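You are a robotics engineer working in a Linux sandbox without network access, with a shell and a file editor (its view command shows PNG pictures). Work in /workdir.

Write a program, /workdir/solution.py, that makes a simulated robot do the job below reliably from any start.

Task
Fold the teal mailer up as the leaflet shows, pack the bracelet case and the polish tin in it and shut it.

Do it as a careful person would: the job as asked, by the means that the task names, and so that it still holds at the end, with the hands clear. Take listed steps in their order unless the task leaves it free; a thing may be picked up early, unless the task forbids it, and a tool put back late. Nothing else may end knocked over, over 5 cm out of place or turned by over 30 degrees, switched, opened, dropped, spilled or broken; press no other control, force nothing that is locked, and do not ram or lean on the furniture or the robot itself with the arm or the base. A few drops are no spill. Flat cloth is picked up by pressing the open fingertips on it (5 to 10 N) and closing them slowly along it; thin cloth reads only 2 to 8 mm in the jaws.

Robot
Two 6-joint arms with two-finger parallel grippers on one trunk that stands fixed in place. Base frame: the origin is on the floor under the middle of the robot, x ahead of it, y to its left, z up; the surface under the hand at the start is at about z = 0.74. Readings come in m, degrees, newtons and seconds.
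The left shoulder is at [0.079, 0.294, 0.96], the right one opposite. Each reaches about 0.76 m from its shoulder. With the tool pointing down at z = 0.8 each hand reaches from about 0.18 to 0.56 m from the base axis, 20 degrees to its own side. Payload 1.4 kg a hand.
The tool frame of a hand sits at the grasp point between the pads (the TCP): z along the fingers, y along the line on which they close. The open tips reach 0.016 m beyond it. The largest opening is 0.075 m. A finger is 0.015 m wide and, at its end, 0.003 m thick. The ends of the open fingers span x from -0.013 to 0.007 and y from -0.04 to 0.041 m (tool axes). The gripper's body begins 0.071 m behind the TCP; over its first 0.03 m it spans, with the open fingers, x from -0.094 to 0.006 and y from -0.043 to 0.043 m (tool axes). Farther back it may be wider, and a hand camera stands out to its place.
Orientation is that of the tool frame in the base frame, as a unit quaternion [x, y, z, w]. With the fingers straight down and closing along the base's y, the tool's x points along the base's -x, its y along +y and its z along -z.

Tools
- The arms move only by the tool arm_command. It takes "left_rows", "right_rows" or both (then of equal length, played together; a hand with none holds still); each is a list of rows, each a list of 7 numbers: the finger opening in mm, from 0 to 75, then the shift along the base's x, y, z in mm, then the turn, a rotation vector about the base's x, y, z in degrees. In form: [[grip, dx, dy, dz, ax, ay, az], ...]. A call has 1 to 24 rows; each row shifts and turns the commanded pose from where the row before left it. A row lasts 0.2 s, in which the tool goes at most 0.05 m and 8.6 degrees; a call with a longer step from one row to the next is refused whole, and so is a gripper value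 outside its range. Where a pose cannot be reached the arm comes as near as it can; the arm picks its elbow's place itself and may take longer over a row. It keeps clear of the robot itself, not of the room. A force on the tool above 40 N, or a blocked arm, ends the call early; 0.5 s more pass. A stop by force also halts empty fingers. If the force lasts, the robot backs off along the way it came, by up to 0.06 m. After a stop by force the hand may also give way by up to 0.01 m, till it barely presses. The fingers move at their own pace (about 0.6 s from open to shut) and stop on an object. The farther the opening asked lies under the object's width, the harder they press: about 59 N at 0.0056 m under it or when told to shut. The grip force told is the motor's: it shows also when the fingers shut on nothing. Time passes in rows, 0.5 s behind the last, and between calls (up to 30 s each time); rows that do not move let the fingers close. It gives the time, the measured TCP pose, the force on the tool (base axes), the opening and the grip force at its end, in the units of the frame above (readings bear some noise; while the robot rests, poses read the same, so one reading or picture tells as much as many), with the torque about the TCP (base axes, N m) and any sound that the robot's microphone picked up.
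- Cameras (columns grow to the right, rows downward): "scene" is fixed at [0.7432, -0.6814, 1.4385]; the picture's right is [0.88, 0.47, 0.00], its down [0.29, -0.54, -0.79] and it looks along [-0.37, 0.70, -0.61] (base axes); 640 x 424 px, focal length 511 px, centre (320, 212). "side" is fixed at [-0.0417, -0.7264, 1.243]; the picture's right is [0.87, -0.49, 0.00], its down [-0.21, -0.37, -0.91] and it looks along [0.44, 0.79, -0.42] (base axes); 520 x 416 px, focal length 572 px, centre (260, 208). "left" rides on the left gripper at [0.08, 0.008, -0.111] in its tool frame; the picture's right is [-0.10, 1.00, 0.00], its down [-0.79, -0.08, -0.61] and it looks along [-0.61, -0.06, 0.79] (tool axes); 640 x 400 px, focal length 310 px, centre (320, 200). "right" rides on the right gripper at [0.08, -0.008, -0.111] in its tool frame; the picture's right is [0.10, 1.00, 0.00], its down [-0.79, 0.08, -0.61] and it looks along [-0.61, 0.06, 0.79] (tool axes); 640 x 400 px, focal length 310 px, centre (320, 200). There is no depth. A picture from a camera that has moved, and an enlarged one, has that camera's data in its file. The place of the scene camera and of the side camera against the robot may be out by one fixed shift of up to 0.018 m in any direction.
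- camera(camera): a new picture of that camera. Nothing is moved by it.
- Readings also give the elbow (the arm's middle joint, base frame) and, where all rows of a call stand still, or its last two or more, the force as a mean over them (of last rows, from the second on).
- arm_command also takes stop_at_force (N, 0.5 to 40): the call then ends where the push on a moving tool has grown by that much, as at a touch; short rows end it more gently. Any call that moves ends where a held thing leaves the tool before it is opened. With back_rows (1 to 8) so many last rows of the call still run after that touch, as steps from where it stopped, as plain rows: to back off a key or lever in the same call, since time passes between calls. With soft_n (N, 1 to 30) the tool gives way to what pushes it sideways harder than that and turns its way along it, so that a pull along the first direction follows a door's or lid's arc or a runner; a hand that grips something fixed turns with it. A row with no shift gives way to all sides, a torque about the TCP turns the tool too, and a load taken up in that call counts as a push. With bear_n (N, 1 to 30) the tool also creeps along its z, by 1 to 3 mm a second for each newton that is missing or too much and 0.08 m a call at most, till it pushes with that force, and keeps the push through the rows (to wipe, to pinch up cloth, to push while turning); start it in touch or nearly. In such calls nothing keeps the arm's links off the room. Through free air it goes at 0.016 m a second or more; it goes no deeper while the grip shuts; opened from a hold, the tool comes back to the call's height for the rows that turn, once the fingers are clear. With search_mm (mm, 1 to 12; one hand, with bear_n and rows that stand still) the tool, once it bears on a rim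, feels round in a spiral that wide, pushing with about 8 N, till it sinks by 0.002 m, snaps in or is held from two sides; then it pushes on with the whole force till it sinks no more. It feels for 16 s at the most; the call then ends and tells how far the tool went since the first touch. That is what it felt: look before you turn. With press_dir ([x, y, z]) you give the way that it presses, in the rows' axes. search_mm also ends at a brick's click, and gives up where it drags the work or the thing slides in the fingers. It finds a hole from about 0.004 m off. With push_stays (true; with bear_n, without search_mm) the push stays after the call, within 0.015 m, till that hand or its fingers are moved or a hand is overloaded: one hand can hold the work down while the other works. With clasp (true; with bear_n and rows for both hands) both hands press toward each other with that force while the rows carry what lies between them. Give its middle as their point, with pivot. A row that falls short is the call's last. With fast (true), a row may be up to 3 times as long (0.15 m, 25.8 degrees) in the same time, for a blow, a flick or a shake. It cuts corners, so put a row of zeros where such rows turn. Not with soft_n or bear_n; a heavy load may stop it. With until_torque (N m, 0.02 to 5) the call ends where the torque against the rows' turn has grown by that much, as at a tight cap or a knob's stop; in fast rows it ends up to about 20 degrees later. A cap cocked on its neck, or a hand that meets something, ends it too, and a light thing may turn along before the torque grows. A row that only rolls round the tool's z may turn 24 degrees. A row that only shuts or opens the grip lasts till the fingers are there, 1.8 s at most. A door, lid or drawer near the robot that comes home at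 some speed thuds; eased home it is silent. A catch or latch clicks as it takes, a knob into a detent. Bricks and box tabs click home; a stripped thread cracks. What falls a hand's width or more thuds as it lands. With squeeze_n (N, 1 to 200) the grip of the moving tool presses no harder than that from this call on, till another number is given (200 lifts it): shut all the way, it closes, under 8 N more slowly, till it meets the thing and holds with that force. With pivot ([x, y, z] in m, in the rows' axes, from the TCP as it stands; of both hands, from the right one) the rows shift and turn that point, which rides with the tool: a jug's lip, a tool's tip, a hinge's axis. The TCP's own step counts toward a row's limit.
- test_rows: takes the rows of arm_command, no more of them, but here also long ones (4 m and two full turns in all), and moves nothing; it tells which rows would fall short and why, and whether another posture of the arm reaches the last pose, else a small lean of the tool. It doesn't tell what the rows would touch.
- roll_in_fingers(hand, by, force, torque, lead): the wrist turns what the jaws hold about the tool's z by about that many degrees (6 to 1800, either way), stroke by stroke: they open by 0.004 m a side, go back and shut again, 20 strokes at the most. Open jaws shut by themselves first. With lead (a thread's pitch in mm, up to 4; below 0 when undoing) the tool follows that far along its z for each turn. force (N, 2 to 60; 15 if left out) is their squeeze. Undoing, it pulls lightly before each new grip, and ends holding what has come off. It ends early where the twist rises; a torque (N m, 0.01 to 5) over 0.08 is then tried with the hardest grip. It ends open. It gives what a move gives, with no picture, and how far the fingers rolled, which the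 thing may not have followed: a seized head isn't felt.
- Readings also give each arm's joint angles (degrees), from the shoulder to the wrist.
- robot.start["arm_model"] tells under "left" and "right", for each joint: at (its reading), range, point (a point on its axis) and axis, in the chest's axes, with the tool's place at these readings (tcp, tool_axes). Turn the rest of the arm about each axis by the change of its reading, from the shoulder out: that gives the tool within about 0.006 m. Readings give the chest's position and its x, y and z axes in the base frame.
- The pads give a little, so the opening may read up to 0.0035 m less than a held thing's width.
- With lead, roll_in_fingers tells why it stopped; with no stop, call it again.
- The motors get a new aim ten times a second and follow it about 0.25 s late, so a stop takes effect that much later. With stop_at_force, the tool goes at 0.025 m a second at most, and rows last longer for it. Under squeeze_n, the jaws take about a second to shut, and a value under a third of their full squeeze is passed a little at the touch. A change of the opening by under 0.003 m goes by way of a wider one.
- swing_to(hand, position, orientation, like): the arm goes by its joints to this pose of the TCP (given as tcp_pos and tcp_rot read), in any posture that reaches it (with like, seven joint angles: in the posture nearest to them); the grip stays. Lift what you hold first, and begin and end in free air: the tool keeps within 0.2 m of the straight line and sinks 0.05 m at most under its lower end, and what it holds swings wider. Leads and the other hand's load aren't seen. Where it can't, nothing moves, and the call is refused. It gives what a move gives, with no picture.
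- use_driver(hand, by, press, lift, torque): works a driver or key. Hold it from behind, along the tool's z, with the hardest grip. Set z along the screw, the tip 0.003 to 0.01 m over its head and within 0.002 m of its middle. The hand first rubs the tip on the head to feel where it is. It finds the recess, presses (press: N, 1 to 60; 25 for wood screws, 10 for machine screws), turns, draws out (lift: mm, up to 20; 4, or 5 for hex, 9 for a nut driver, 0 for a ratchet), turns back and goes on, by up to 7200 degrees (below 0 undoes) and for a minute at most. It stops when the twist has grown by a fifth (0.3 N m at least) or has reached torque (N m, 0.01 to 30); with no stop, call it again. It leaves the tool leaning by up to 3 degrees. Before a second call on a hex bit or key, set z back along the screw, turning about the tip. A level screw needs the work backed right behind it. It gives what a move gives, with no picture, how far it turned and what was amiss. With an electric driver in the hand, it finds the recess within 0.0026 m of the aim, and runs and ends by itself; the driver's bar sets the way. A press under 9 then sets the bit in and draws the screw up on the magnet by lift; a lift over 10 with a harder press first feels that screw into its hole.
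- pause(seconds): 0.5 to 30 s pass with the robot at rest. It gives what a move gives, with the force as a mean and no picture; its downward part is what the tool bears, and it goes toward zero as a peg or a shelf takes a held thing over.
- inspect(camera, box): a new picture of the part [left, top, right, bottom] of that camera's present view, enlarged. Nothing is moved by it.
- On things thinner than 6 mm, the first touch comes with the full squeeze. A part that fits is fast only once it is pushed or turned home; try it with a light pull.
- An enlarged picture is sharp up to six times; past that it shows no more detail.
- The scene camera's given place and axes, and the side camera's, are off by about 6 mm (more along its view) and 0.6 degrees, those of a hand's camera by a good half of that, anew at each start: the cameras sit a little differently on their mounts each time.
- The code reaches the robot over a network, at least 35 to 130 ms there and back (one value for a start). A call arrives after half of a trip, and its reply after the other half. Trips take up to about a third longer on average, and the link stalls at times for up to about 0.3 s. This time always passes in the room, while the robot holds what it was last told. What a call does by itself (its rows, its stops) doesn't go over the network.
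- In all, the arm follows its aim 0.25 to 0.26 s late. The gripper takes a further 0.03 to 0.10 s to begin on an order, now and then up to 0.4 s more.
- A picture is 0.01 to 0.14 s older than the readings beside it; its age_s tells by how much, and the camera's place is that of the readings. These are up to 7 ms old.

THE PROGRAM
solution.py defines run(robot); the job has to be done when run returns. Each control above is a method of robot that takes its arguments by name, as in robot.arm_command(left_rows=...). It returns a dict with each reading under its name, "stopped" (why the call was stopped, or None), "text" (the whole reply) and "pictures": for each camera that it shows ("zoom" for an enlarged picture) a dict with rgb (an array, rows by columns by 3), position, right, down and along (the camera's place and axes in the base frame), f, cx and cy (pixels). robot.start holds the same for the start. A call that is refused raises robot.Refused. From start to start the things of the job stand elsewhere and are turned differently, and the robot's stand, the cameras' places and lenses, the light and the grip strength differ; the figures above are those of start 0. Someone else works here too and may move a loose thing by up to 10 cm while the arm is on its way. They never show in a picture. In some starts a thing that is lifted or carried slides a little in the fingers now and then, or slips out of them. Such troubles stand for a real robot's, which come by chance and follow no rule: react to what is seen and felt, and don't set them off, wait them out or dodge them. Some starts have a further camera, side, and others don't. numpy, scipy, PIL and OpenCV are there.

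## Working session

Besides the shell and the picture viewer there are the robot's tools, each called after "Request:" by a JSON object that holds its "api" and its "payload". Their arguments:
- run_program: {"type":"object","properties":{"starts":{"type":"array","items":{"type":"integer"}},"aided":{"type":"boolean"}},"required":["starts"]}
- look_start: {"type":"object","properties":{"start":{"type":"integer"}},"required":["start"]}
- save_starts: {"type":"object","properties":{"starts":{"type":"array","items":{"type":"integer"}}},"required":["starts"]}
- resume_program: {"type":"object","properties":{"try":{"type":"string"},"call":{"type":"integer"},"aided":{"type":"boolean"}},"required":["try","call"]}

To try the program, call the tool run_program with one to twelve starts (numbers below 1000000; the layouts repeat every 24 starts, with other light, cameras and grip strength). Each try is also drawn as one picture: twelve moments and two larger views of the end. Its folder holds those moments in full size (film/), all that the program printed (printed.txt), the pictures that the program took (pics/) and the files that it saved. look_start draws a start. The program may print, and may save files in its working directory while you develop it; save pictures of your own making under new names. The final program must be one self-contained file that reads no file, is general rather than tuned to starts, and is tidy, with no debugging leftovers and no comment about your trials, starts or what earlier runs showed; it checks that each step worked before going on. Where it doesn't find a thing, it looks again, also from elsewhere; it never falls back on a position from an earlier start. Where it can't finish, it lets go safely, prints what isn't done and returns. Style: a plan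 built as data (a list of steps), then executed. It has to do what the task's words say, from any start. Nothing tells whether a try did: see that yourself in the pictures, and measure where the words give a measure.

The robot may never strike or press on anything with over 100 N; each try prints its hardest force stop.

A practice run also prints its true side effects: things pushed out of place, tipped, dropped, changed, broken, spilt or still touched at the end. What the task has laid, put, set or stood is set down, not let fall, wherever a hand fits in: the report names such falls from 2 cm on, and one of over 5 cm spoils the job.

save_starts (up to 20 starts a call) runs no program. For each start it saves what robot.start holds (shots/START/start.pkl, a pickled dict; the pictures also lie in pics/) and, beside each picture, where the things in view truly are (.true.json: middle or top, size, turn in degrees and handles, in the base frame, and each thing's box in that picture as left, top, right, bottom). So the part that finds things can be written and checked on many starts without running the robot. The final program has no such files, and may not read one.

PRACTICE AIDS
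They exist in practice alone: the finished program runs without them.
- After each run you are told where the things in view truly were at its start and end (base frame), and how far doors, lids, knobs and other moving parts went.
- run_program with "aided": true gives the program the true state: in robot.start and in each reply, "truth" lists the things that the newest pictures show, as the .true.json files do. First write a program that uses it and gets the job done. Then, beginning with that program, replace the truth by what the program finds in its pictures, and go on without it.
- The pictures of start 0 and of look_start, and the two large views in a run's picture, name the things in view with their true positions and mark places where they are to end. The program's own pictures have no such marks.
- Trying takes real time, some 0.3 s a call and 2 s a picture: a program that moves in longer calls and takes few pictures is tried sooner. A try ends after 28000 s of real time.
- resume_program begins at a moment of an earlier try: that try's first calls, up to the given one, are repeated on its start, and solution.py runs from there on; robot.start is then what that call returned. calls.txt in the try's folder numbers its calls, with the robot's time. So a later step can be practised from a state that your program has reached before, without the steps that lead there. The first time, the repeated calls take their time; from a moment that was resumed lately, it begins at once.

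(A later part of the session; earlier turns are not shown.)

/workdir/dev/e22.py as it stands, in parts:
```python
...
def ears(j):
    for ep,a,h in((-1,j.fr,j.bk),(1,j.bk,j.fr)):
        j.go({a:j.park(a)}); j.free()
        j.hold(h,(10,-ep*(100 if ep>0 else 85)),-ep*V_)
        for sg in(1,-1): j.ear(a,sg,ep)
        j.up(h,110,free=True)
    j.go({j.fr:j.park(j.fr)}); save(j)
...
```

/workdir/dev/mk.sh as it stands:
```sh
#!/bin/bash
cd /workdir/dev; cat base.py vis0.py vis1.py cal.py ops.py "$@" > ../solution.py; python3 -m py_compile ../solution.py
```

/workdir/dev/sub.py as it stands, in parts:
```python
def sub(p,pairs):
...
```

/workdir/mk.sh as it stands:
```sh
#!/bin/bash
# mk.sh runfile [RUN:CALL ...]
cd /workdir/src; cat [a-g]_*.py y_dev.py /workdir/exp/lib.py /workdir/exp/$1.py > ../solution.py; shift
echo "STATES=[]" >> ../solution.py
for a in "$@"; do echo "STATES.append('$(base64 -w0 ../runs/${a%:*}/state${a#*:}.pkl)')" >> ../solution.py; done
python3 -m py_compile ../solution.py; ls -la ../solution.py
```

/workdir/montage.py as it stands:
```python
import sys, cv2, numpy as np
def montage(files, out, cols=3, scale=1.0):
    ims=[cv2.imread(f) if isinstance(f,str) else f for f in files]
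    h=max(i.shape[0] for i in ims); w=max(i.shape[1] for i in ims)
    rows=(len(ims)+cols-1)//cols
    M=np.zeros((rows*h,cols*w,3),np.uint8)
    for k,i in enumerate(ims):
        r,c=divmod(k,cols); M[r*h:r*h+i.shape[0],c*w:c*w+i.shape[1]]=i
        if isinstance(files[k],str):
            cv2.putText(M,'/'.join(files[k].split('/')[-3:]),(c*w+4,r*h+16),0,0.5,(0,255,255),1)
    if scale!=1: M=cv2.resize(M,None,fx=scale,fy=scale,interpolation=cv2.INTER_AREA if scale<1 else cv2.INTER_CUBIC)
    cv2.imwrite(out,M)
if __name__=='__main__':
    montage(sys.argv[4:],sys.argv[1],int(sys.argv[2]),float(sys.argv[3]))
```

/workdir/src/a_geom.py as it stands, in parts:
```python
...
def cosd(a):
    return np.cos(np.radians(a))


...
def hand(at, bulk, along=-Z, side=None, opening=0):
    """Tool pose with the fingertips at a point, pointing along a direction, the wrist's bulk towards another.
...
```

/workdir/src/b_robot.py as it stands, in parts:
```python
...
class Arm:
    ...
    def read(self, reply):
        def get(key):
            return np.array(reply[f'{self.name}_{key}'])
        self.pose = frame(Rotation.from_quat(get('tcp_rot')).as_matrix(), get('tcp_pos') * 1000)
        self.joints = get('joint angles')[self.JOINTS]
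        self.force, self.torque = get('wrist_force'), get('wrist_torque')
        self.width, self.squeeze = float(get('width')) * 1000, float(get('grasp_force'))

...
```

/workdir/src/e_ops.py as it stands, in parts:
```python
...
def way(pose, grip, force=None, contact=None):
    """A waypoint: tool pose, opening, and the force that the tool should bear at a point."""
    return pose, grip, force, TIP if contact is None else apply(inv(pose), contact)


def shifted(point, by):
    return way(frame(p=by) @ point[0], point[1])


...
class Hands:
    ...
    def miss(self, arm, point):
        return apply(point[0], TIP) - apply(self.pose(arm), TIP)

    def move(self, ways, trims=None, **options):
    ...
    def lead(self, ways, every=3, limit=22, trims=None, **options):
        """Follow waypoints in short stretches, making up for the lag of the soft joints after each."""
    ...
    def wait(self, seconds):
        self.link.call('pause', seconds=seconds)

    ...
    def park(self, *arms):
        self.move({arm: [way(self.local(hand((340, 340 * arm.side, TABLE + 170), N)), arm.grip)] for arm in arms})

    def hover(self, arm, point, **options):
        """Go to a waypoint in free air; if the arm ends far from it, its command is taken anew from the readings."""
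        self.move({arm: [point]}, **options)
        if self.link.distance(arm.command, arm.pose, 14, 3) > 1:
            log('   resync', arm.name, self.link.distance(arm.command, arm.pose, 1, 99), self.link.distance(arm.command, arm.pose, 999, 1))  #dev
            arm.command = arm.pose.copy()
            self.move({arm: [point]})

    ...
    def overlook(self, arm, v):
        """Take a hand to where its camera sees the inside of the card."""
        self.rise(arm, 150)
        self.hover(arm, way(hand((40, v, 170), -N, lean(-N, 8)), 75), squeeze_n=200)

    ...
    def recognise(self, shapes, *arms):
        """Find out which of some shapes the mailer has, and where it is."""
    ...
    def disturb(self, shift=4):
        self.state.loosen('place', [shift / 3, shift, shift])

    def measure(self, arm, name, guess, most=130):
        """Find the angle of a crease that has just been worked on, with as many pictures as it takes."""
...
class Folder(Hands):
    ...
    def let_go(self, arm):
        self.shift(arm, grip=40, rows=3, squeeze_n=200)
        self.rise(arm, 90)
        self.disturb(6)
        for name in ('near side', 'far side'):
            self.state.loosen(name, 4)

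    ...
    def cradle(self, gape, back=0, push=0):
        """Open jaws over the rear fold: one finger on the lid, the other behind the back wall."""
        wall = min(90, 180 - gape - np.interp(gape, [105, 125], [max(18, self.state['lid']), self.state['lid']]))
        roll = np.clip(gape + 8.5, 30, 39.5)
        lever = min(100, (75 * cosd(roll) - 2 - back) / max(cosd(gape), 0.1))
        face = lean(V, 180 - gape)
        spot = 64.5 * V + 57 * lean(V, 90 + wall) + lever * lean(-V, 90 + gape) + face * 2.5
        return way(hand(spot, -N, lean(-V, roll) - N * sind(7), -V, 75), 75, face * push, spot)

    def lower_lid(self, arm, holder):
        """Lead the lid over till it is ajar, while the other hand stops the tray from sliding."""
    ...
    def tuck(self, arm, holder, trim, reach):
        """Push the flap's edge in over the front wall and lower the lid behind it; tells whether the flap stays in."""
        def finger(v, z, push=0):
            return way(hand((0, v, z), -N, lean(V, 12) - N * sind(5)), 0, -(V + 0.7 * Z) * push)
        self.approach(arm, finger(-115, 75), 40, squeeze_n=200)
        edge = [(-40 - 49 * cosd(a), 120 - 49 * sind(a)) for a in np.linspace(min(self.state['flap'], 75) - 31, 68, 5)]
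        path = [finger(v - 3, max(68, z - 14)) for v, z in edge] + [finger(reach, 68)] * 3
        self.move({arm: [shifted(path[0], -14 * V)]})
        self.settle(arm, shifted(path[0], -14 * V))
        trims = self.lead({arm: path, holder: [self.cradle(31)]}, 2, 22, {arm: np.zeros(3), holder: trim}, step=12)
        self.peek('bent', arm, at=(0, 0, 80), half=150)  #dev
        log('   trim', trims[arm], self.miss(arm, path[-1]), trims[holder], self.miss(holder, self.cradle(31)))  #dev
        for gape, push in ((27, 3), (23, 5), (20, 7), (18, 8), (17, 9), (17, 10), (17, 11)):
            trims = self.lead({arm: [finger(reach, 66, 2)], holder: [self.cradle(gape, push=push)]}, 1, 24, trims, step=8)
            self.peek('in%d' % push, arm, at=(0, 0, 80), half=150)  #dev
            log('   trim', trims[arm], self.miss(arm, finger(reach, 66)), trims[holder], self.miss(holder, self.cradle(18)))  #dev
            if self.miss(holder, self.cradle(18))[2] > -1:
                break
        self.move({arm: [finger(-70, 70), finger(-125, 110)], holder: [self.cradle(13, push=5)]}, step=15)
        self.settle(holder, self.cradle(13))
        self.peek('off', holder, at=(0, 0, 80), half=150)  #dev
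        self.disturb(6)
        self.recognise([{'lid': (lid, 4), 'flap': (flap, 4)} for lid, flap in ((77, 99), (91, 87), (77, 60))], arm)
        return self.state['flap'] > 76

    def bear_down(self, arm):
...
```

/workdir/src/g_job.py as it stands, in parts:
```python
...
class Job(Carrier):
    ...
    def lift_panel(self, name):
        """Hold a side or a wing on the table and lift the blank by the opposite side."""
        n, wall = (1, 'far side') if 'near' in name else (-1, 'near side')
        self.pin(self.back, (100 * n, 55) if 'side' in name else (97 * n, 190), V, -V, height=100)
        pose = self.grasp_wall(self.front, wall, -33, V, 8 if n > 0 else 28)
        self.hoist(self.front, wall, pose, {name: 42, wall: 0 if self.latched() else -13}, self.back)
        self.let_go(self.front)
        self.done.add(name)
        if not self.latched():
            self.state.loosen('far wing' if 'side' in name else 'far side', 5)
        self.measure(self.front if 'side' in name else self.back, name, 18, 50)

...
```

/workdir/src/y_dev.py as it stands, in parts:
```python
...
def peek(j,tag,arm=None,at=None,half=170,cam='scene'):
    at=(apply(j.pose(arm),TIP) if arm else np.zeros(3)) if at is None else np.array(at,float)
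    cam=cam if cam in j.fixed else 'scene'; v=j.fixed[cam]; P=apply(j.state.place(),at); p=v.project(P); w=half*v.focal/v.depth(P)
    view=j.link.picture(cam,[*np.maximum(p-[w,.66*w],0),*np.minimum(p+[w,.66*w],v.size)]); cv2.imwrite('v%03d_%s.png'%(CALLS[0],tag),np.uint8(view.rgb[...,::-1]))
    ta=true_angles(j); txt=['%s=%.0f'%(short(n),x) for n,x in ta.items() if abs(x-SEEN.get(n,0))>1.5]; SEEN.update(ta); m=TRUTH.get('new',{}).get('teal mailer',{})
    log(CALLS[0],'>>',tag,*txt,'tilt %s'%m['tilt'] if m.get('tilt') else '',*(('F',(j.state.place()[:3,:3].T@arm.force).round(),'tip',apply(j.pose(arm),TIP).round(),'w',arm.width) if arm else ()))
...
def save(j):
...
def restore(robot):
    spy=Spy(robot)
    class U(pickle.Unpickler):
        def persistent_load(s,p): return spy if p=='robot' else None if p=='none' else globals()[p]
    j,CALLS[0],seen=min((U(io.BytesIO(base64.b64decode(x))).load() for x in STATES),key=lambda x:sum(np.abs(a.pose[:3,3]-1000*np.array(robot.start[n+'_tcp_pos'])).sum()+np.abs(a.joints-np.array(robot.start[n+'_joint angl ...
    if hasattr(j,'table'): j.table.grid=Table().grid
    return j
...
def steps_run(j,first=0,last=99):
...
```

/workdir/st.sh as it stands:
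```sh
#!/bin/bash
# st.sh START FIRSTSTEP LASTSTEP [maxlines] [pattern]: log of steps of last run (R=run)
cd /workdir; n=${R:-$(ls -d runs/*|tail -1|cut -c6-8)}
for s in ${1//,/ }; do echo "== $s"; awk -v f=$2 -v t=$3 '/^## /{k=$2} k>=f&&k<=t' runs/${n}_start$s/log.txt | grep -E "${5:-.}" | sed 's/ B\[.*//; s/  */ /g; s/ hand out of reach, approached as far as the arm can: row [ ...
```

View /workdir/pics/m.png

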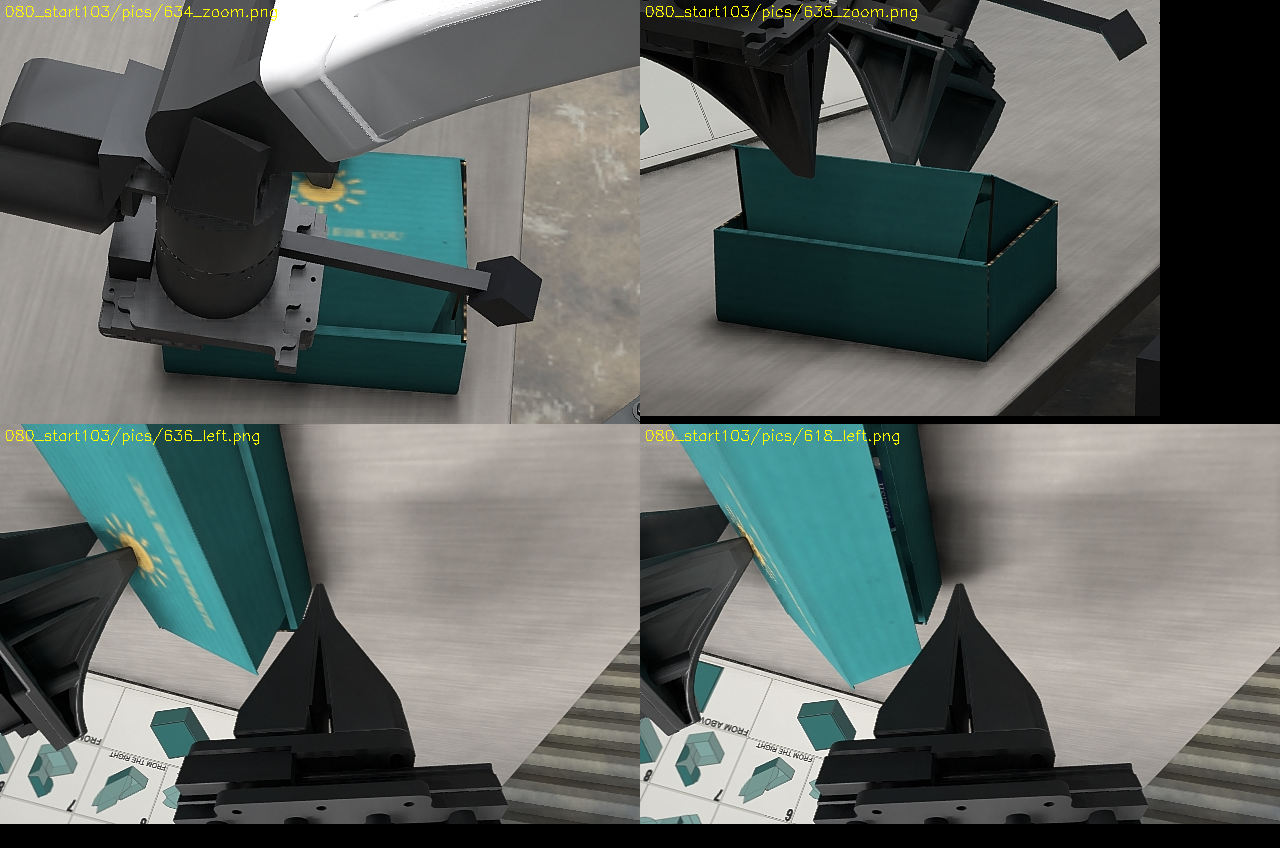

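Request:
{"api": "run_program", "payload": {"starts": [103,107], "aided": true}}

```text
start 103: the program ran to its end; ended at 1083 s after 705 calls; force stops 0; side effects: none; picture: runs/081_start103/film.png
truly, at the start (base frame, m): teal mailer middle [0.482, -0.027, 0.741], turned 160.0 degrees; bracelet case middle [0.528, 0.293, 0.748], turned -37.0 degrees; teal mailer inside top [0.481, -0.028, 0.742], turned 160.0 degrees; polish tin middle [0.57, -0.374, 0.748], turned -124.0 degrees; teal mailer lid flap middle [0.392, -0.28, 0.741], turned to -0.0 degrees (shut 90.0, open 0.0); teal mailer right lid wing middle [0.322, -0.168, 0.741], turned to 0.0 degrees (shut 90.0, open 0.0); teal mailer lid middle [0.421, -0.199, 0.741], turned to -0.0 degrees (shut 90.0, open 0.0); copper face plate middle [0.5, -0.7, 0.747], turned -90.0 degrees
truly, at the end (base frame, m): teal mailer lid middle [0.419, 0.143, 0.796], turned to 94.2 degrees (shut 90.0, open 0.0); teal mailer right lid wing middle [0.338, 0.144, 0.774], turned to 94.7 degrees (shut 90.0, open 0.0); teal mailer right side middle [0.332, 0.146, 0.77], turned to 89.6 degrees (shut 90.0, open 0.0); teal mailer wall top middle [0.417, 0.211, 0.798], turned to 88.6 degrees (shut 90.0, open 0.0); teal mailer back wall middle [0.42, 0.083, 0.77], turned to 88.0 degrees (shut 90.0, open 0.0); teal mailer lid flap middle [0.417, 0.205, 0.769], turned to 85.5 degrees (shut 90.0, open 0.0); teal mailer inner wall middle [0.417, 0.208, 0.77], turned to 90.9 degrees (shut 90.0, open 0.0); teal mailer front wall middle [0.417, 0.213, 0.77], turned to 89.5 degrees (shut 90.0, open 0.0); teal mailer left side middle [0.505, 0.151, 0.77], turned to 89.6 degrees (shut 90.0, open 0.0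); copper face plate middle [0.5, -0.7, 0.747], turned -90.0 degrees
truly, parts that move: teal mailer lid flap turns from 90 (shut) to 0 (open) degrees: -0 at the start, -0 to 122.2 on the way, 85.5 at the end; teal mailer right lid wing turns from 90 (shut) to 0 (open) degrees: 0 at the start, 0 to 160.4 on the way, 94.7 at the end; teal mailer lid turns from 90 (shut) to 0 (open) degrees: -0 at the start, -0.8 to 94.4 on the way, 94.2 at the end; teal mailer right front ear turns from 90 (shut) to 0 (open) degrees: -0 at the start, -5 to 154.7 on the way, 89.6 at the end; teal mailer right side turns from 90 (shut) to 0 (open) degrees: -0 at the start, -0.3 to 142.2 on the way, 89.6 at the end; teal mailer front wall turns from 90 (shut) to 0 (open) degrees: -0 at the start, -0.1 to 91.1 on the way, 89.5 at the end; teal mailer wall top turns from 90 (shut) to 0 (open) degrees: -0 at the start, -0 to 102.8 on the way, 88.6 at the end; teal mailer left lid wing turns from 90 (shut) to 0 (open) degrees: 0 at the start, 0 to 165.2 on the way, 97.6 at the end

start 107: the program ran to its end; ended at 953 s after 651 calls; force stops 0; side effects: none; picture: runs/081_start107/film.png
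truly, at the start (base frame, m): teal mailer middle [0.44, 0.057, 0.741], turned 152.0 degrees; bracelet case middle [0.532, 0.422, 0.748], turned 91.0 degrees; teal mailer inside top [0.439, 0.056, 0.742], turned 152.0 degrees; polish tin middle [0.422, -0.312, 0.748], turned -91.0 degrees; teal mailer right front ear middle [0.382, 0.192, 0.741], turned to -0.0 degrees (shut 90.0, open 0.0); teal mailer lid middle [0.354, -0.104, 0.741], turned to -0.0 degrees (shut 90.0, open 0.0); teal mailer lid flap middle [0.314, -0.179, 0.741], turned to -0.0 degrees (shut 90.0, open 0.0); teal mailer right side middle [0.339, 0.111, 0.741], turned to -0.0 degrees (shut 90.0, open 0.0); teal mailer right lid wing middle [0.261, -0.058, 0.741], turned to 0.0 degrees (shut 90.0, open 0.0); teal mailer back wall middle [0.396, -0.025, 0.741], turned to -0.0 degrees (shut 90.0, open 0.0); teal mailer left lid wing middle [0.444, -0.156, 0.741], turned to 0.0 degrees (shut 90.0, open 0.0); teal mailer front wall middle [0.484, 0.139, 0.741], turned to -0.0 degrees (shut 90.0, open 0.0); teal mailer wall top middle [0.498, 0.167, 0.741], turned to -0.0 degrees (shut 90.0, open 0.0); teal mailer right back ear middle [0.296, 0.03, 0.741], turned to 0.0 degrees (shut 90.0, open 0.0); teal mailer inner wall middle [0.512, 0.194, 0.741], turned to -0.0 degrees (shut 90.0, open 0.0); teal mailer left back ear middle [0.498, -0.077, 0.741], turned to 0.0 degrees (shut 90.0, open 0.0)
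truly, at the end (base frame, m): teal mailer lid middle [0.436, 0.113, 0.795], turned to 94.3 degrees (shut 90.0, open 0.0); teal mailer right lid wing middle [0.355, 0.115, 0.774], turned to 96.0 degrees (shut 90.0, open 0.0); teal mailer right side middle [0.349, 0.118, 0.77], turned to 89.7 degrees (shut 90.0, open 0.0); teal mailer wall top middle [0.436, 0.181, 0.798], turned to 88.5 degrees (shut 90.0, open 0.0); teal mailer inner wall middle [0.436, 0.178, 0.77], turned to 90.9 degrees (shut 90.0, open 0.0); teal mailer lid flap middle [0.436, 0.174, 0.768], turned to 85.5 degrees (shut 90.0, open 0.0); teal mailer back wall middle [0.436, 0.052, 0.77], turned to 88.1 degrees (shut 90.0, open 0.0); teal mailer front wall middle [0.436, 0.183, 0.77], turned to 89.5 degrees (shut 90.0, open 0.0); teal mailer left lid wing middle [0.517, 0.115, 0.774], turned to 93.1 degrees (shut 90.0, open 0.0); teal mailer left side middle [0.521, 0.118, 0.77], turned to 91.0 degrees (shut 90.0, open 0.0); copper face plate middle [0.5, -0.6, 0.747], turned -90.0 degrees
truly, parts that move: teal mailer right front ear turns from 90 (shut) to 0 (open) degrees: -0 at the start, -9.3 to 151.5 on the way, 89.6 at the end; teal mailer lid turns from 90 (shut) to 0 (open) degrees: -0 at the start, -0.8 to 94.4 on the way, 94.3 at the end; teal mailer lid flap turns from 90 (shut) to 0 (open) degrees: -0 at the start, -0 to 114.6 on the way, 85.5 at the end; teal mailer right side turns from 90 (shut) to 0 (open) degrees: -0 at the start, -0 to 145.4 on the way, 89.7 at the end; teal mailer right lid wing turns from 90 (shut) to 0 (open) degrees: 0 at the start, 0 to 162.1 on the way, 96 at the end; teal mailer back wall turns from 90 (shut) to 0 (open) degrees: -0 at the start, -12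 to 90.5 on the way, 88.1 at the end; teal mailer left lid wing turns from 90 (shut) to 0 (open) degrees: 0 at the start, 0 to 162.4 on the way, 93.1 at the end; teal mailer front wall turns from 90 (shut) to 0 (open) degrees: -0 at the start, -0.2 to 90.4 on the way, 89.5 at the end
```

```bash
cd /workdir; R=081 ./st.sh 103 27 28 90 2>&1 | cut -c1-180; R=081 ./st.sh 107 12 12 40 | cut -c1-180; P=runs/080_start103/pics; python3 montage.py pics/m.png 2 1.0 $P/634_zoom.png $P/635_zoom.png $P/636_left.png $P/618_left.png
```

```text
== 103
## 27 lead the lid over and tuck the flap in t=898
624 left 0.84
628 right 0.85
631 >> a47 lid=36 bw=90 fbe=90 F [-2 -0 2] tip [-1 48 91] w 75.0
637 >> cradle lid=55 F [1 2 2] tip [ 0 41 65] w 75.0
 trim [ 1.9 -1.6 -5 ] [-0.4 -0.7 3.1]
639 left 0.93
646 >> bent flap=118 lid=48 F [ 0 -1 -1] tip [ -0 -53 67] w 0.0
 trim [1.5 7.2 2.1] [0.2 0.6 1.2] [ 0.5 -4.9 -4.3] [-0.4 -0.2 -1.6]
648 >> in3 flap=122 lid=46 F [-1 -4 -1] tip [ -0 -49 69] w 0.0
 trim [ 1.6 4.8 -0.1] [ 0.1 -3.4 -3.1] [ 0.8 -6.5 -7.2] [ 0.4 -4.5 -10.7]
650 >> in5 F [-1 -5 -1] tip [ -2 -54 69] w 0.0
 trim [ 2.8 6 -1.9] [ 1.7 1.6 -2.6] [ 2.1 -7 -11.9] [ 1.9 -1.4 -11.6]
652 >> in7 flap=117 lid=50 F [-1 -7 -2] tip [ -2 -60 65] w 0.0
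 trim [ 4.2 11.9 -1.6] [2 8.4 0.5] [ 3.5 -5.9 -16.2] [ 2 1.5 -8.6]
654 >> in8 flap=113 lid=53 F [-2 -9 -2] tip [ -2 -65 63] w 0.0
 trim [ 5.2 20.7 0.3] [ 1.6 12.6 2.7] [ 4.9 -3.5 -20.4] [ 2.1 3.4 -6 ]
656 >> in9 flap=108 lid=57 F [ -0 -13 -3] tip [ 0 -70 62] w 0.0
 trim [ 3.5 23.6 2.3] [-0.5 18.2 4.3] [ 7 0.5 -22.9] [ 2.9 5.7 -2.3]
658 >> in10 flap=106 F [ 2 -15 -3] tip [ 1 -71 62] w 0.0
 trim [ 1.7 23.7 3.1] [-1.1 19.4 3.7] [ 8.5 4.7 -22 ] [ 3.1 6.6 -0.1]
661 >> off bw=88 lid=87 flap=92 F [-6 -3 1] tip [-3 33 46] w 75.1
664 scene 0.96 bw=88/92~0 lid=87/77~4 flap=92/99~4
664 side 0.89 flap=92/97~4
664 left 0.82
664 scene 0.99 bw=88/92~0 flap=92/87~4
664 side 0.89 flap=92/84~4
664 left 0.89 flap=92/78~1
664 scene 0.64 bw=88/92~0 lid=87/82~3 flap=92/58~4
664 side 0.79 flap=92/71~1
664 left 0.82 flap=92/71~1
 shapes [267.1 276.8 225.8]
669 >> down bw=90 lid=92 flap=88 F [0 2 2] tip [-4 37 40] w 75.1
673 >> free bw=88 
676 scene 0.74
676 side 0.77
676 left 0.72
676 scene 0.57 lid=93/62~1 flap=86/65~6
676 side 0.00 lid=93/62~1 flap=86/65~6
676 left 0.00 lid=93/62~1 flap=86/65~6
676 scene 0.45 bw=88/50~7 lid=93/45~10 flap=86/65~6
676 side 0.46 bw=88/57~1 lid=93/45~10 flap=86/65~6
676 left 0.00 bw=88/57~1 lid=93/45~10 flap=86/65~6
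676 scene 0.45 bw=88/38~8 lid=93/4~8 flap=86/62~5
676 side 0.00 bw=88/38~8 lid=93/4~8 flap=86/62~5
676 left 0.00 bw=88/38~8 lid=93/4~8 flap=86/62~5
 shapes [223.5 57 91.6 45.1]
saved 676 t 957.1
## 28 press the lid shut t=957
678 left 0.90
681 >> home F [-2 1 0] tip [ -1 -53 54] w 0.0
687 >> top F [ 2 -0 7] tip [ -1 -61 58] w 0.0
693 scene 0.76
693 side 0.85
693 left 0.82
693 scene 0.57 lid=94/62~1 flap=86/65~6
693 side 0.00 lid=94/62~1 flap=86/65~6
693 left 0.49 lid=94/60~1 flap=86/66~6
693 scene 0.50 bw=88/50~7 lid=94/45~10 flap=86/65~6
693 side 0.00 bw=88/50~7 lid=94/45~10 flap=86/65~6
693 left 0.00 bw=88/50~7 lid=94/45~10 flap=86/65~6
693 scene 0.50 bw=88/38~8 lid=94/4~8 flap=86/62~5
693 side 0.00 bw=88/38~8 lid=94/4~8 flap=86/62~5
693 left 0.00 bw=88/38~8 lid=94/4~8 flap=86/62~5
 shapes [243.2 105.9 49.6 50.3]
 boxed left 99.3 61.9 92.0 0.0
696 >> end 
 boxed scene 0.0 14.1 0.0 0.0
 boxed side 100.0 79.6 98.1 2.5
saved 698 t 987.8
creep {'lid': 94.2, 'flap': 85.5, 'bw': 88.0}
creep {'lid': 94.2, 'bw': 88.0, 'flap': 85.5}
creep {'lid': 94.2, 'bw': 88.0, 'flap': 85.5}
== 107
## 12 lift the front wall t=366
272 left 0.72 wt=0/-5~2 fbe=94/93~0
279 >> hoisted ns=90 fw=43 bw=-2 tilt 44 F [1 0 0] tip [ 87 -47 58] w 1.1
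283 left 0.71 wt=1/-5~2 bw=-0/2~0 ns=86/85~0
 scan fw 25.0 true 20.9 margin 0.8
284 scene 0.00 wt=1/-5~2
285 side 0.94 wt=1/-5~2
 scan fw 27.5 true 20.9 margin 10.4
saved 285 t 389.9
```

View /workdir/pics/m.png

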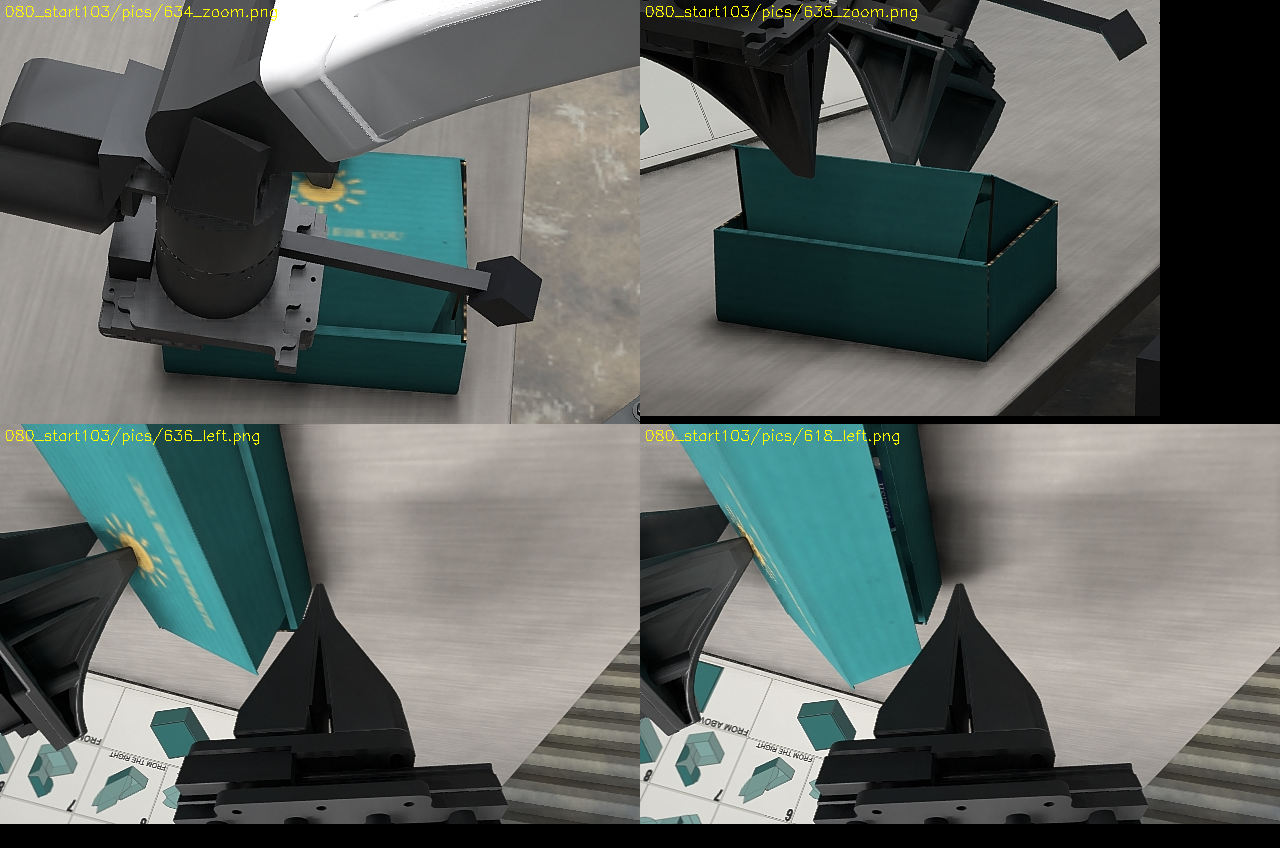

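```bash
cd /workdir && for d in runs/07[6-9]_* runs/081_*; do awk -v d=${d#runs/} '/^## 2[67] lead/{on=1} /^## 2[78] press/{on=0} on&&/>> in[0-9]/{last=$0} on&&/>> off/{print d, last; print "      ", $0}' $d/log.txt; done | sed 's/ w [0-9.]*$//; s/>> //' | paste - - | cut -c1-175; grep -n "#dev" src/e_ops.py | sed -n '/in%d/,$p' | cut -c1-200 | head -5; P=runs/081_start103; python3 montage.py pics/m.png 4 0.6 $P/v646_bent.png $P/v650_in5.png $P/v654_in8.png $P/v658_in10.png $P/v661_off.png
```

```text
076_start10 677 in8 flap=102 lid=72  F [-1. -9. -1.] tip [ -0. -66.  62.]	       680 off lid=94 flap=86  F [-3. -2. -1.] tip [ 1. 37. 42.]
076_start10 695 in3  F [-4.  1. -1.] tip [  1. -40.  70.]	       698 off  F [-6. -2. -2.] tip [ 0. 38. 43.]
076_start11 609 in7 flap=103 lid=77  F [ 2. -3. -1.] tip [  2. -55.  63.]	       612 off lid=93 flap=87  F [-3. -1. -1.] tip [-1. 36. 44.]
076_start14 604 in7 flap=103 lid=75  F [ 1. -8. -3.] tip [  2. -61.  62.]	       607 off lid=94 flap=86  F [-3. -1.  0.] tip [-1. 34. 45.]
076_start16 744 in11  F [ -3. -16.  -2.] tip [ -4. -69.  62.]	       747 off lid=83 flap=94  F [-5. -4.  1.] tip [-5. 30. 49.]
076_start17 596 in3 flap=106 bw=51  F [-2.  0. -0.] tip [  2. -43.  70.]	       599 off bw=42  F [-9. -3. -1.] tip [-1. 35. 40.]
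076_start17 619 in3 flap=91 bw=43  F [ 1. -0.  0.] tip [  1. -39.  71.]	       622 off lid=-31 flap=97 bw=41  F [-3. -2. -1.] tip [-1. 36. 41.]
076_start17 642 in3 flap=75 bw=41  F [ 3. -1.  0.] tip [  1. -36.  70.]	       645 off lid=-34 flap=82 bw=37  F [-2. -0. -1.] tip [-0. 36. 38.]
076_start18 594 in7 flap=103 lid=74  F [-1. -7. -2.] tip [ -0. -64.  64.]	       597 off bw=88 lid=95 flap=85  F [-3. -1.  0.] tip [-1. 36. 44.]
076_start19 611 in8 flap=103 lid=68  F [  1. -10.  -3.] tip [ -0. -68.  62.]	       614 off lid=90 flap=90  F [-7. -2. -0.] tip [-3. 36. 46.]
076_start20 602 in7 flap=104 lid=70  F [-1. -6. -1.] tip [ -2. -62.  64.]	       605 off bw=88 lid=95 flap=85  F [-5. -3.  0.] tip [-4. 35. 44.]
076_start23 620 in7 flap=102 lid=74  F [-4. -8. -3.] tip [ -1. -65.  64.]	       623 off bw=88 lid=95 nbe=90 flap=85  F [-3. -2.  0.] tip [-3. 34. 44.]
076_start9 577 in8 flap=103 lid=67  F [ -2. -10.  -2.] tip [ -2. -68.  63.]	       580 off bw=88 lid=95 flap=85  F [-4. -3. -0.] tip [-2. 35. 43.]
077_start0 566 in9 flap=99 bw=87 lid=78 nbe=90  F [ -1. -10.  -5.] tip [  4. -66.  63.]	       569 off lid=89 flap=90  F [-3.  0.  1.] tip [-2. 34. 44.]
077_start1 635 in7 flap=102 lid=73  F [-2. -5.  1.] tip [  0. -62.  63.]	       638 off lid=91 nbe=90 flap=89  F [-2. -2. -1.] tip [ 0. 35. 45.]
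077_start12 651 in7 flap=103 lid=74  F [-2. -7. -2.] tip [  0. -61.  64.]	       654 off bw=88 lid=94 flap=86  F [-3. -1.  0.] tip [-3. 35. 44.]
077_start16 667 in10  F [  1. -14.  -3.] tip [ -2. -69.  61.]	       670 off bw=88 lid=92 flap=88  F [-3. -3. -0.] tip [-1. 35. 44.]
077_start2 610 in9 flap=100 bw=89 lid=76  F [ -1. -11.  -4.] tip [  2. -68.  62.]	       613 off lid=95 flap=85  F [-4. -2.  1.] tip [-3. 33. 45.]
077_start2 628 in3  F [-0.  1.  1.] tip [  1. -39.  71.]	       631 off bw=90 lid=93 flap=88  F [-1.  0.  0.] tip [-2. 35. 45.]
077_start3 617 in9 flap=96 bw=87 lid=79  F [  1. -13.  -3.] tip [  2. -68.  61.]	       620 off lid=95 flap=85  F [-4. -2. -0.] tip [-2. 35. 42.]
077_start4 614 in10 flap=96 bw=87 lid=78  F [-1. -8. -4.] tip [  2. -67.  63.]	       617 off lid=95 flap=85  F [-3. -2. -0.] tip [-1. 35. 42.]
077_start5 610 in8 flap=100 lid=72  F [  0. -10.  -3.] tip [  1. -68.  62.]	       613 off lid=95 flap=85  F [-4. -2.  2.] tip [-3. 36. 43.]
077_start5 628 in3  F [ 5. -1. -0.] tip [  2. -40.  70.]	       631 off  F [-8. -4. -1.] tip [-4. 36. 44.]
077_start7 600 in8 flap=100 lid=75  F [-2. -9. -2.] tip [ -1. -66.  62.]	       603 off bw=88 lid=88 flap=91  F [-1. -1.  1.] tip [-5. 35. 48.]
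077_start8 607 in7 flap=104 lid=73  F [ 0. -6. -2.] tip [ -1. -62.  66.]	       610 off bw=88 lid=92 fbe=92 flap=88  F [-3. -1.  1.] tip [-3. 34. 45.]
078_start30 604 in7 flap=103 lid=74  F [-1. -7. -3.] tip [ -1. -64.  64.]	       607 off bw=89 lid=93 flap=87  F [-7. -4. -1.] tip [-3. 33. 46.]
078_start33 618 in7 flap=103 lid=68  F [-0. -8. -3.] tip [  1. -66.  65.]	       621 off bw=88 lid=94 flap=86  F [-3. -2. -0.] tip [-2. 34. 44.]
078_start34 679 in7 flap=103 lid=74  F [-1. -6. -1.] tip [  1. -61.  63.]	       682 off bw=88 lid=94 flap=86  F [-3. -1.  0.] tip [-2. 37. 43.]
078_start37 673 in8 flap=100 lid=75  F [-2. -9. -3.] tip [ -3. -65.  62.]	       676 off lid=94 flap=86  F [-5. -3. -0.] tip [-3. 34. 43.]
078_start37 691 in3  F [ 0. -1.  0.] tip [  2. -38.  70.]	       694 off  F [-5. -3.  0.] tip [-3. 36. 43.]
078_start37 709 in3  F [ 1. -0. -1.] tip [  3. -37.  70.]	       712 off  F [2. 2. 2.] tip [-3. 36. 42.]
078_start39 567 in7 flap=103 lid=75  F [ 0. -7. -1.] tip [ -0. -64.  65.]	       570 off bw=88 lid=95 flap=85  F [-4. -2.  0.] tip [-4. 34. 43.]
078_start41 581 in8 flap=101 bw=88 lid=77  F [ 1. -9. -3.] tip [  1. -64.  64.]	       584 off lid=95 flap=85  F [-2. -2. -0.] tip [ 1. 36. 44.]
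078_start42 614 in8 flap=99 bw=88 lid=77  F [  1. -12.  -3.] tip [  1. -65.  63.]	       617 off lid=95 flap=85  F [-3. -2.  0.] tip [-3. 36. 43.]
078_start43 592 in7 flap=102 lid=73  F [ 1. -6. -2.] tip [  2. -65.  64.]	       595 off lid=93 flap=87  F [-4. -2. -1.] tip [ 0. 35. 44.]
078_start45 632 in11 bw=88 lid=61  F [ -7. -10.  -3.] tip [ -2. -63.  64.]	       635 off lid=91 flap=89  F [-2. -2. -0.] tip [ 1. 35. 44.]
078_start46 617 in8 flap=99 bw=88 lid=76  F [  2. -11.  -3.] tip [  3. -68.  63.]	       620 off lid=95 flap=85  F [-3. -1.  0.] tip [-0. 38. 43.]
079_start47 655 in8 flap=100 lid=75  F [  1. -10.  -4.] tip [  1. -67.  62.]	       658 off bw=88 lid=95 flap=85  F [-3. -1.  0.] tip [-5. 34. 44.]
079_start49 685 in8 flap=99 bw=88 lid=77  F [-2. -8. -2.] tip [ -1. -65.  63.]	       688 off lid=92 fbe=90 flap=88  F [-3. -1.  1.] tip [-3. 33. 42.]
079_start52 622 in8 flap=101 lid=76  F [ 2. -9. -3.] tip [  4. -65.  62.]	       625 off lid=94 flap=86  F [-5. -3. -1.] tip [-2. 33. 46.]
079_start53 659 in8 flap=99 bw=88 lid=77  F [  2. -10.  -3.] tip [  3. -66.  63.]	       662 off lid=87 flap=92  F [-0.  0.  0.] tip [-5. 32. 48.]
079_start54 587 in7 flap=104 lid=74  F [ 1. -6. -3.] tip [  2. -61.  65.]	       590 off bw=88 lid=92 fbe=92 flap=88  F [-4. -2.  1.] tip [-3. 33. 45.]
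079_start59 599 in7 flap=103 lid=74  F [ 1. -8. -2.] tip [  1. -63.  65.]	       602 off bw=88 lid=95 flap=85  F [-3. -2. -1.] tip [-2. 36. 44.]
079_start62 604 in7 flap=102 lid=74  F [-1. -8. -2.] tip [ -1. -64.  65.]	       607 off bw=88 lid=94 flap=85  F [-4. -2.  1.] tip [-4. 35. 45.]
079_start64 852 in11  F [  4. -14.  -3.] tip [  0. -65.  64.]	       855 off bw=88 lid=87 flap=92  F [ 0. -0.  1.] tip [-4. 33. 44.]
079_start68 592 in8 flap=99 bw=87 lid=77  F [ -0. -10.  -2.] tip [  1. -66.  62.]	       595 off lid=94 flap=86  F [-3. -1.  0.] tip [-2. 34. 44.]
079_start71 682 in8 flap=100 lid=75  F [  1. -11.  -1.] tip [ -0. -66.  62.]	       685 off bw=88 lid=95 nbe=90 flap=85  F [-7. -3. -1.] tip [-5. 35. 45.]
081_start103 658 in10 flap=106  F [  2. -15.  -3.] tip [  1. -71.  62.]	       661 off bw=88 lid=87 flap=92  F [-6. -3.  1.] tip [-3. 33. 46.]
081_start107 604 in7 flap=102 lid=74  F [ 3. -7. -1.] tip [ -0. -60.  63.]	       607 off lid=93 flap=87  F [-8. -4. -0.] tip [-4. 35. 45.]
597:            self.peek('in%d' % push, arm, at=(0, 0, 80), half=150)  #dev
598:            log('   trim', trims[arm], self.miss(arm, finger(reach, 66)), trims[holder], self.miss(holder, self.cradle(18)))  #dev
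603:        self.peek('off', holder, at=(0, 0, 80), half=150)  #dev
612:        self.peek('down', arm, at=(0, 0, 80), half=150)  #dev
623:        self.peek('home', arm, at=(0, 0, 60), half=150)  #dev
```

View /workdir/pics/m.png

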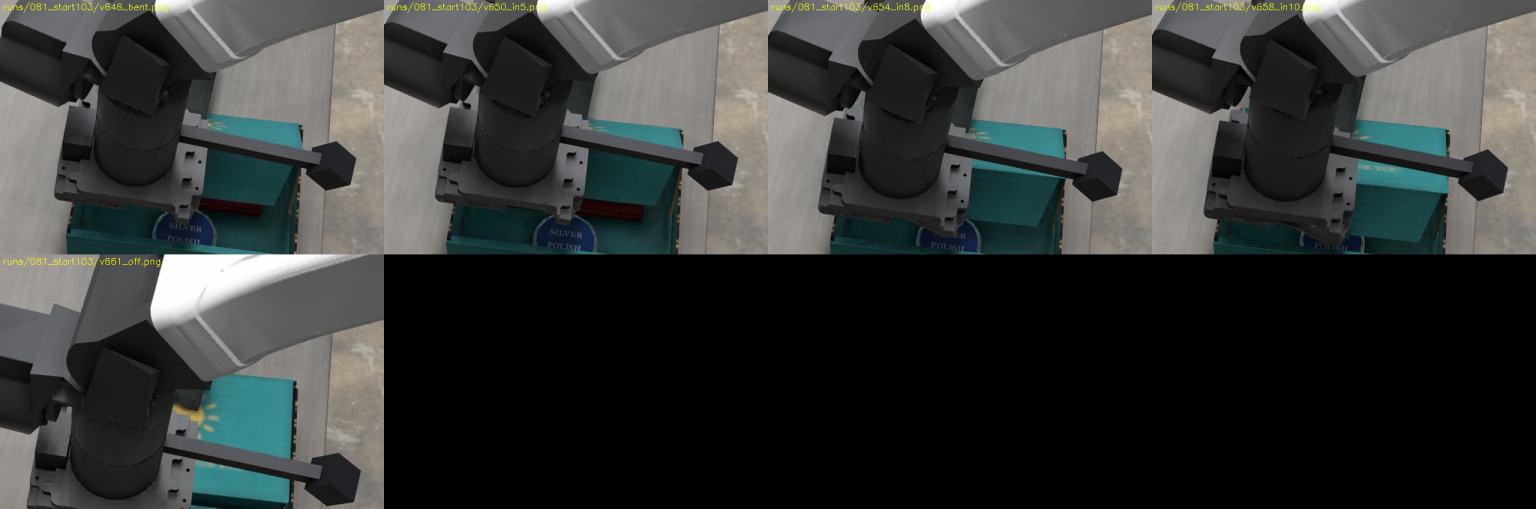

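```bash
cd /workdir && cp -r src src_bak_080 && grep -n "saved" runs/081_start103/log.txt | tail -4; sed -n 562,608p src/e_ops.py | grep -n "#dev"; grep -h -A4 ">> hoisted.*fw=4" runs/07[89]*/log.txt | grep "scan fw" | awk '{printf "%s/%s ", $3,$5}'; echo; cat dev/sub.py
```

```text
242:saved 597 t 870.2
251:saved 622 t 898.5
299:saved 676 t 957.1
321:saved 698 t 987.8
3:        self.peek('a47', arm, at=(0, 30, 80), half=200)  #dev
12:        self.peek('cradle', arm, at=(0, 0, 80), half=150)  #dev
13:        log('   trim', trims[arm], self.miss(arm, path[-1]))  #dev
32:        self.peek('bent', arm, at=(0, 0, 80), half=150)  #dev
33:        log('   trim', trims[arm], self.miss(arm, path[-1]), trims[holder], self.miss(holder, self.cradle(31)))  #dev
36:            self.peek('in%d' % push, arm, at=(0, 0, 80), half=150)  #dev
37:            log('   trim', trims[arm], self.miss(arm, finger(reach, 66)), trims[holder], self.miss(holder, self.cradle(18)))  #dev
42:        self.peek('off', holder, at=(0, 0, 80), half=150)  #dev
20.0/19.5 20.0/19.5 22.5/20.0 20.0/20.0 15.0/20.4 12.5/20.4 25.0/20.0 25.0/20.0 32.5/19.3 32.5/19.3 22.5/19.4 20.0/19.4 27.5/19.7 22.5/19.7 32.5/19.1 20.0/19.1 22.5/19.8 20.0/19.8 20.0/20.7 22.5/20.7 17.5/20.3 22.5/20.3 20.0/19.4 20.0/19.4 32.5/20.0 20.0/20.0 32.5/19.2 32.5/19.2 20.0/20.0 27.5/20.0 22.5/20.3 25.0/20.3 32.5/19.5 32.5/19.5 
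def sub(p,pairs):
    s=open(p).read()
    for a,b in pairs:
        if isinstance(a,tuple):
            i=s.index(a[0]); k=s.index(a[1],i); s=s[:i]+b+s[k:]
        else:
            assert s.count(a)==1,(a,s.count(a)); s=s.replace(a,b)
    open(p,'w').write(s)
```

```bash
cd /workdir && python3 - <<'P'
exec(open('dev/sub.py').read())
sub('src/g_job.py',[("""        self.let_go(self.front)
        self.measure(self.front, 'front wall', 20, 60)""","""        self.let_go(self.front)
        self.overlook(self.front, -50)
        self.measure(self.front, 'front wall', 20, 60)""")])
sub('src/e_ops.py',[
("""        \"\"\"Open jaws over the rear fold: one finger on the lid, the other behind the back wall.\"\"\"
""","""        \"\"\"Open jaws over the rear fold: one finger on the lid, the other behind the back wall.

        A lid that is already creased is pushed near the fold at first, so that its wings clear the ears.
        \"\"\"
"""),
("""        lever = min(100, (75 * cosd(roll) - 2 - back) / max(cosd(gape), 0.1))
""","""        longest = 100 if self.state['lid'] < 25 else np.interp(gape, [31, 47, 110], [68, 16, 26])
        lever = min(longest, (75 * cosd(roll) - 2 - back) / max(cosd(gape), 0.1))
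"""),
("""        return self.state['flap'] > 76
""","""        return self.state['flap'] > 76 and self.miss(holder, self.cradle(13))[2] > -3
"""),
])
P
cat > exp/r1.py <<'P'
def run(robot):
    j=restore(robot); j.shapes=j.LID_SHAPES
    if j.state['lid']<25:
        trim=j.lower_lid(j.back,j.front)
        j.lead({j.back:[j.cradle(g,push=5) for g in (27,23,23)]},1,12,step=8); j.wait(4); j.peek('pressed',j.back)
        j.move({j.back:[shifted(j.cradle(23),by) for by in ((0,4,5),(0,20,35),(0,70,120))]},step=15)
        j.disturb(6); j.park(j.back); j.hover(j.front, way(hand((70,-30,190),-N),75)); j.recognise(j.shapes,j.front)
        j.next_step=27; save(j)
    steps_run(j,27,28)
P
./mk.sh r1 081_start103:622
```

```text
-rw-r--r-- 1 agent agent 253149 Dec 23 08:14 ../solution.py
```

Request:
{"api": "resume_program", "payload": {"try": "081_start103", "call": 622, "aided": true}}

```text
start 103: the program ran to its end; ended at 1023 s after 97 calls; force stops 0; side effects: none; picture: runs/082_start103/film.png
truly, at the start (base frame, m): teal mailer middle [0.482, -0.027, 0.741], turned 160.0 degrees; bracelet case middle [0.528, 0.293, 0.748], turned -37.0 degrees; teal mailer inside top [0.481, -0.028, 0.742], turned 160.0 degrees; polish tin middle [0.57, -0.374, 0.748], turned -124.0 degrees; teal mailer lid flap middle [0.392, -0.28, 0.741], turned to -0.0 degrees (shut 90.0, open 0.0); teal mailer right lid wing middle [0.322, -0.168, 0.741], turned to 0.0 degrees (shut 90.0, open 0.0); teal mailer lid middle [0.421, -0.199, 0.741], turned to -0.0 degrees (shut 90.0, open 0.0); copper face plate middle [0.5, -0.7, 0.747], turned -90.0 degrees
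truly, at the end (base frame, m): teal mailer wall top middle [0.415, 0.197, 0.798], turned to 88.8 degrees (shut 90.0, open 0.0); teal mailer front wall middle [0.414, 0.199, 0.77], turned to 89.5 degrees (shut 90.0, open 0.0); teal mailer inner wall middle [0.415, 0.194, 0.77], turned to 90.9 degrees (shut 90.0, open 0.0); teal mailer lid flap middle [0.415, 0.19, 0.769], turned to 85.3 degrees (shut 90.0, open 0.0); teal mailer right lid wing middle [0.337, 0.128, 0.774], turned to 94.6 degrees (shut 90.0, open 0.0); teal mailer lid middle [0.417, 0.129, 0.796], turned to 94.1 degrees (shut 90.0, open 0.0); teal mailer right side middle [0.331, 0.13, 0.77], turned to 89.6 degrees (shut 90.0, open 0.0); teal mailer left side middle [0.503, 0.138, 0.77], turned to 89.6 degrees (shut 90.0, open 0.0); teal mailer back wall middle [0.42, 0.069, 0.77], turned to 88.0 degrees (shut 90.0, open 0.0); copper face plate middle [0.5, -0.7, 0.747], turned -90.0 degrees
truly, parts that move: teal mailer lid flap turns from 90 (shut) to 0 (open) degrees: -0 at the start, -0 to 120.8 on the way, 85.3 at the end; teal mailer right lid wing turns from 90 (shut) to 0 (open) degrees: 0 at the start, 0 to 160.4 on the way, 94.6 at the end; teal mailer lid turns from 90 (shut) to 0 (open) degrees: -0 at the start, -0.8 to 94.5 on the way, 94.1 at the end; teal mailer right front ear turns from 90 (shut) to 0 (open) degrees: -0 at the start, -5 to 154.7 on the way, 89.6 at the end; teal mailer right side turns from 90 (shut) to 0 (open) degrees: -0 at the start, -0.3 to 142.2 on the way, 89.6 at the end; teal mailer front wall turns from 90 (shut) to 0 (open) degrees: -0 at the start, -0.1 to 91.1 on the way, 89.5 at the end; teal mailer wall top turns from 90 (shut) to 0 (open) degrees: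 -0 at the start, -0 to 102.8 on the way, 88.8 at the end; teal mailer left lid wing turns from 90 (shut) to 0 (open) degrees: 0 at the start, 0 to 165.2 on the way, 97.5 at the end
```

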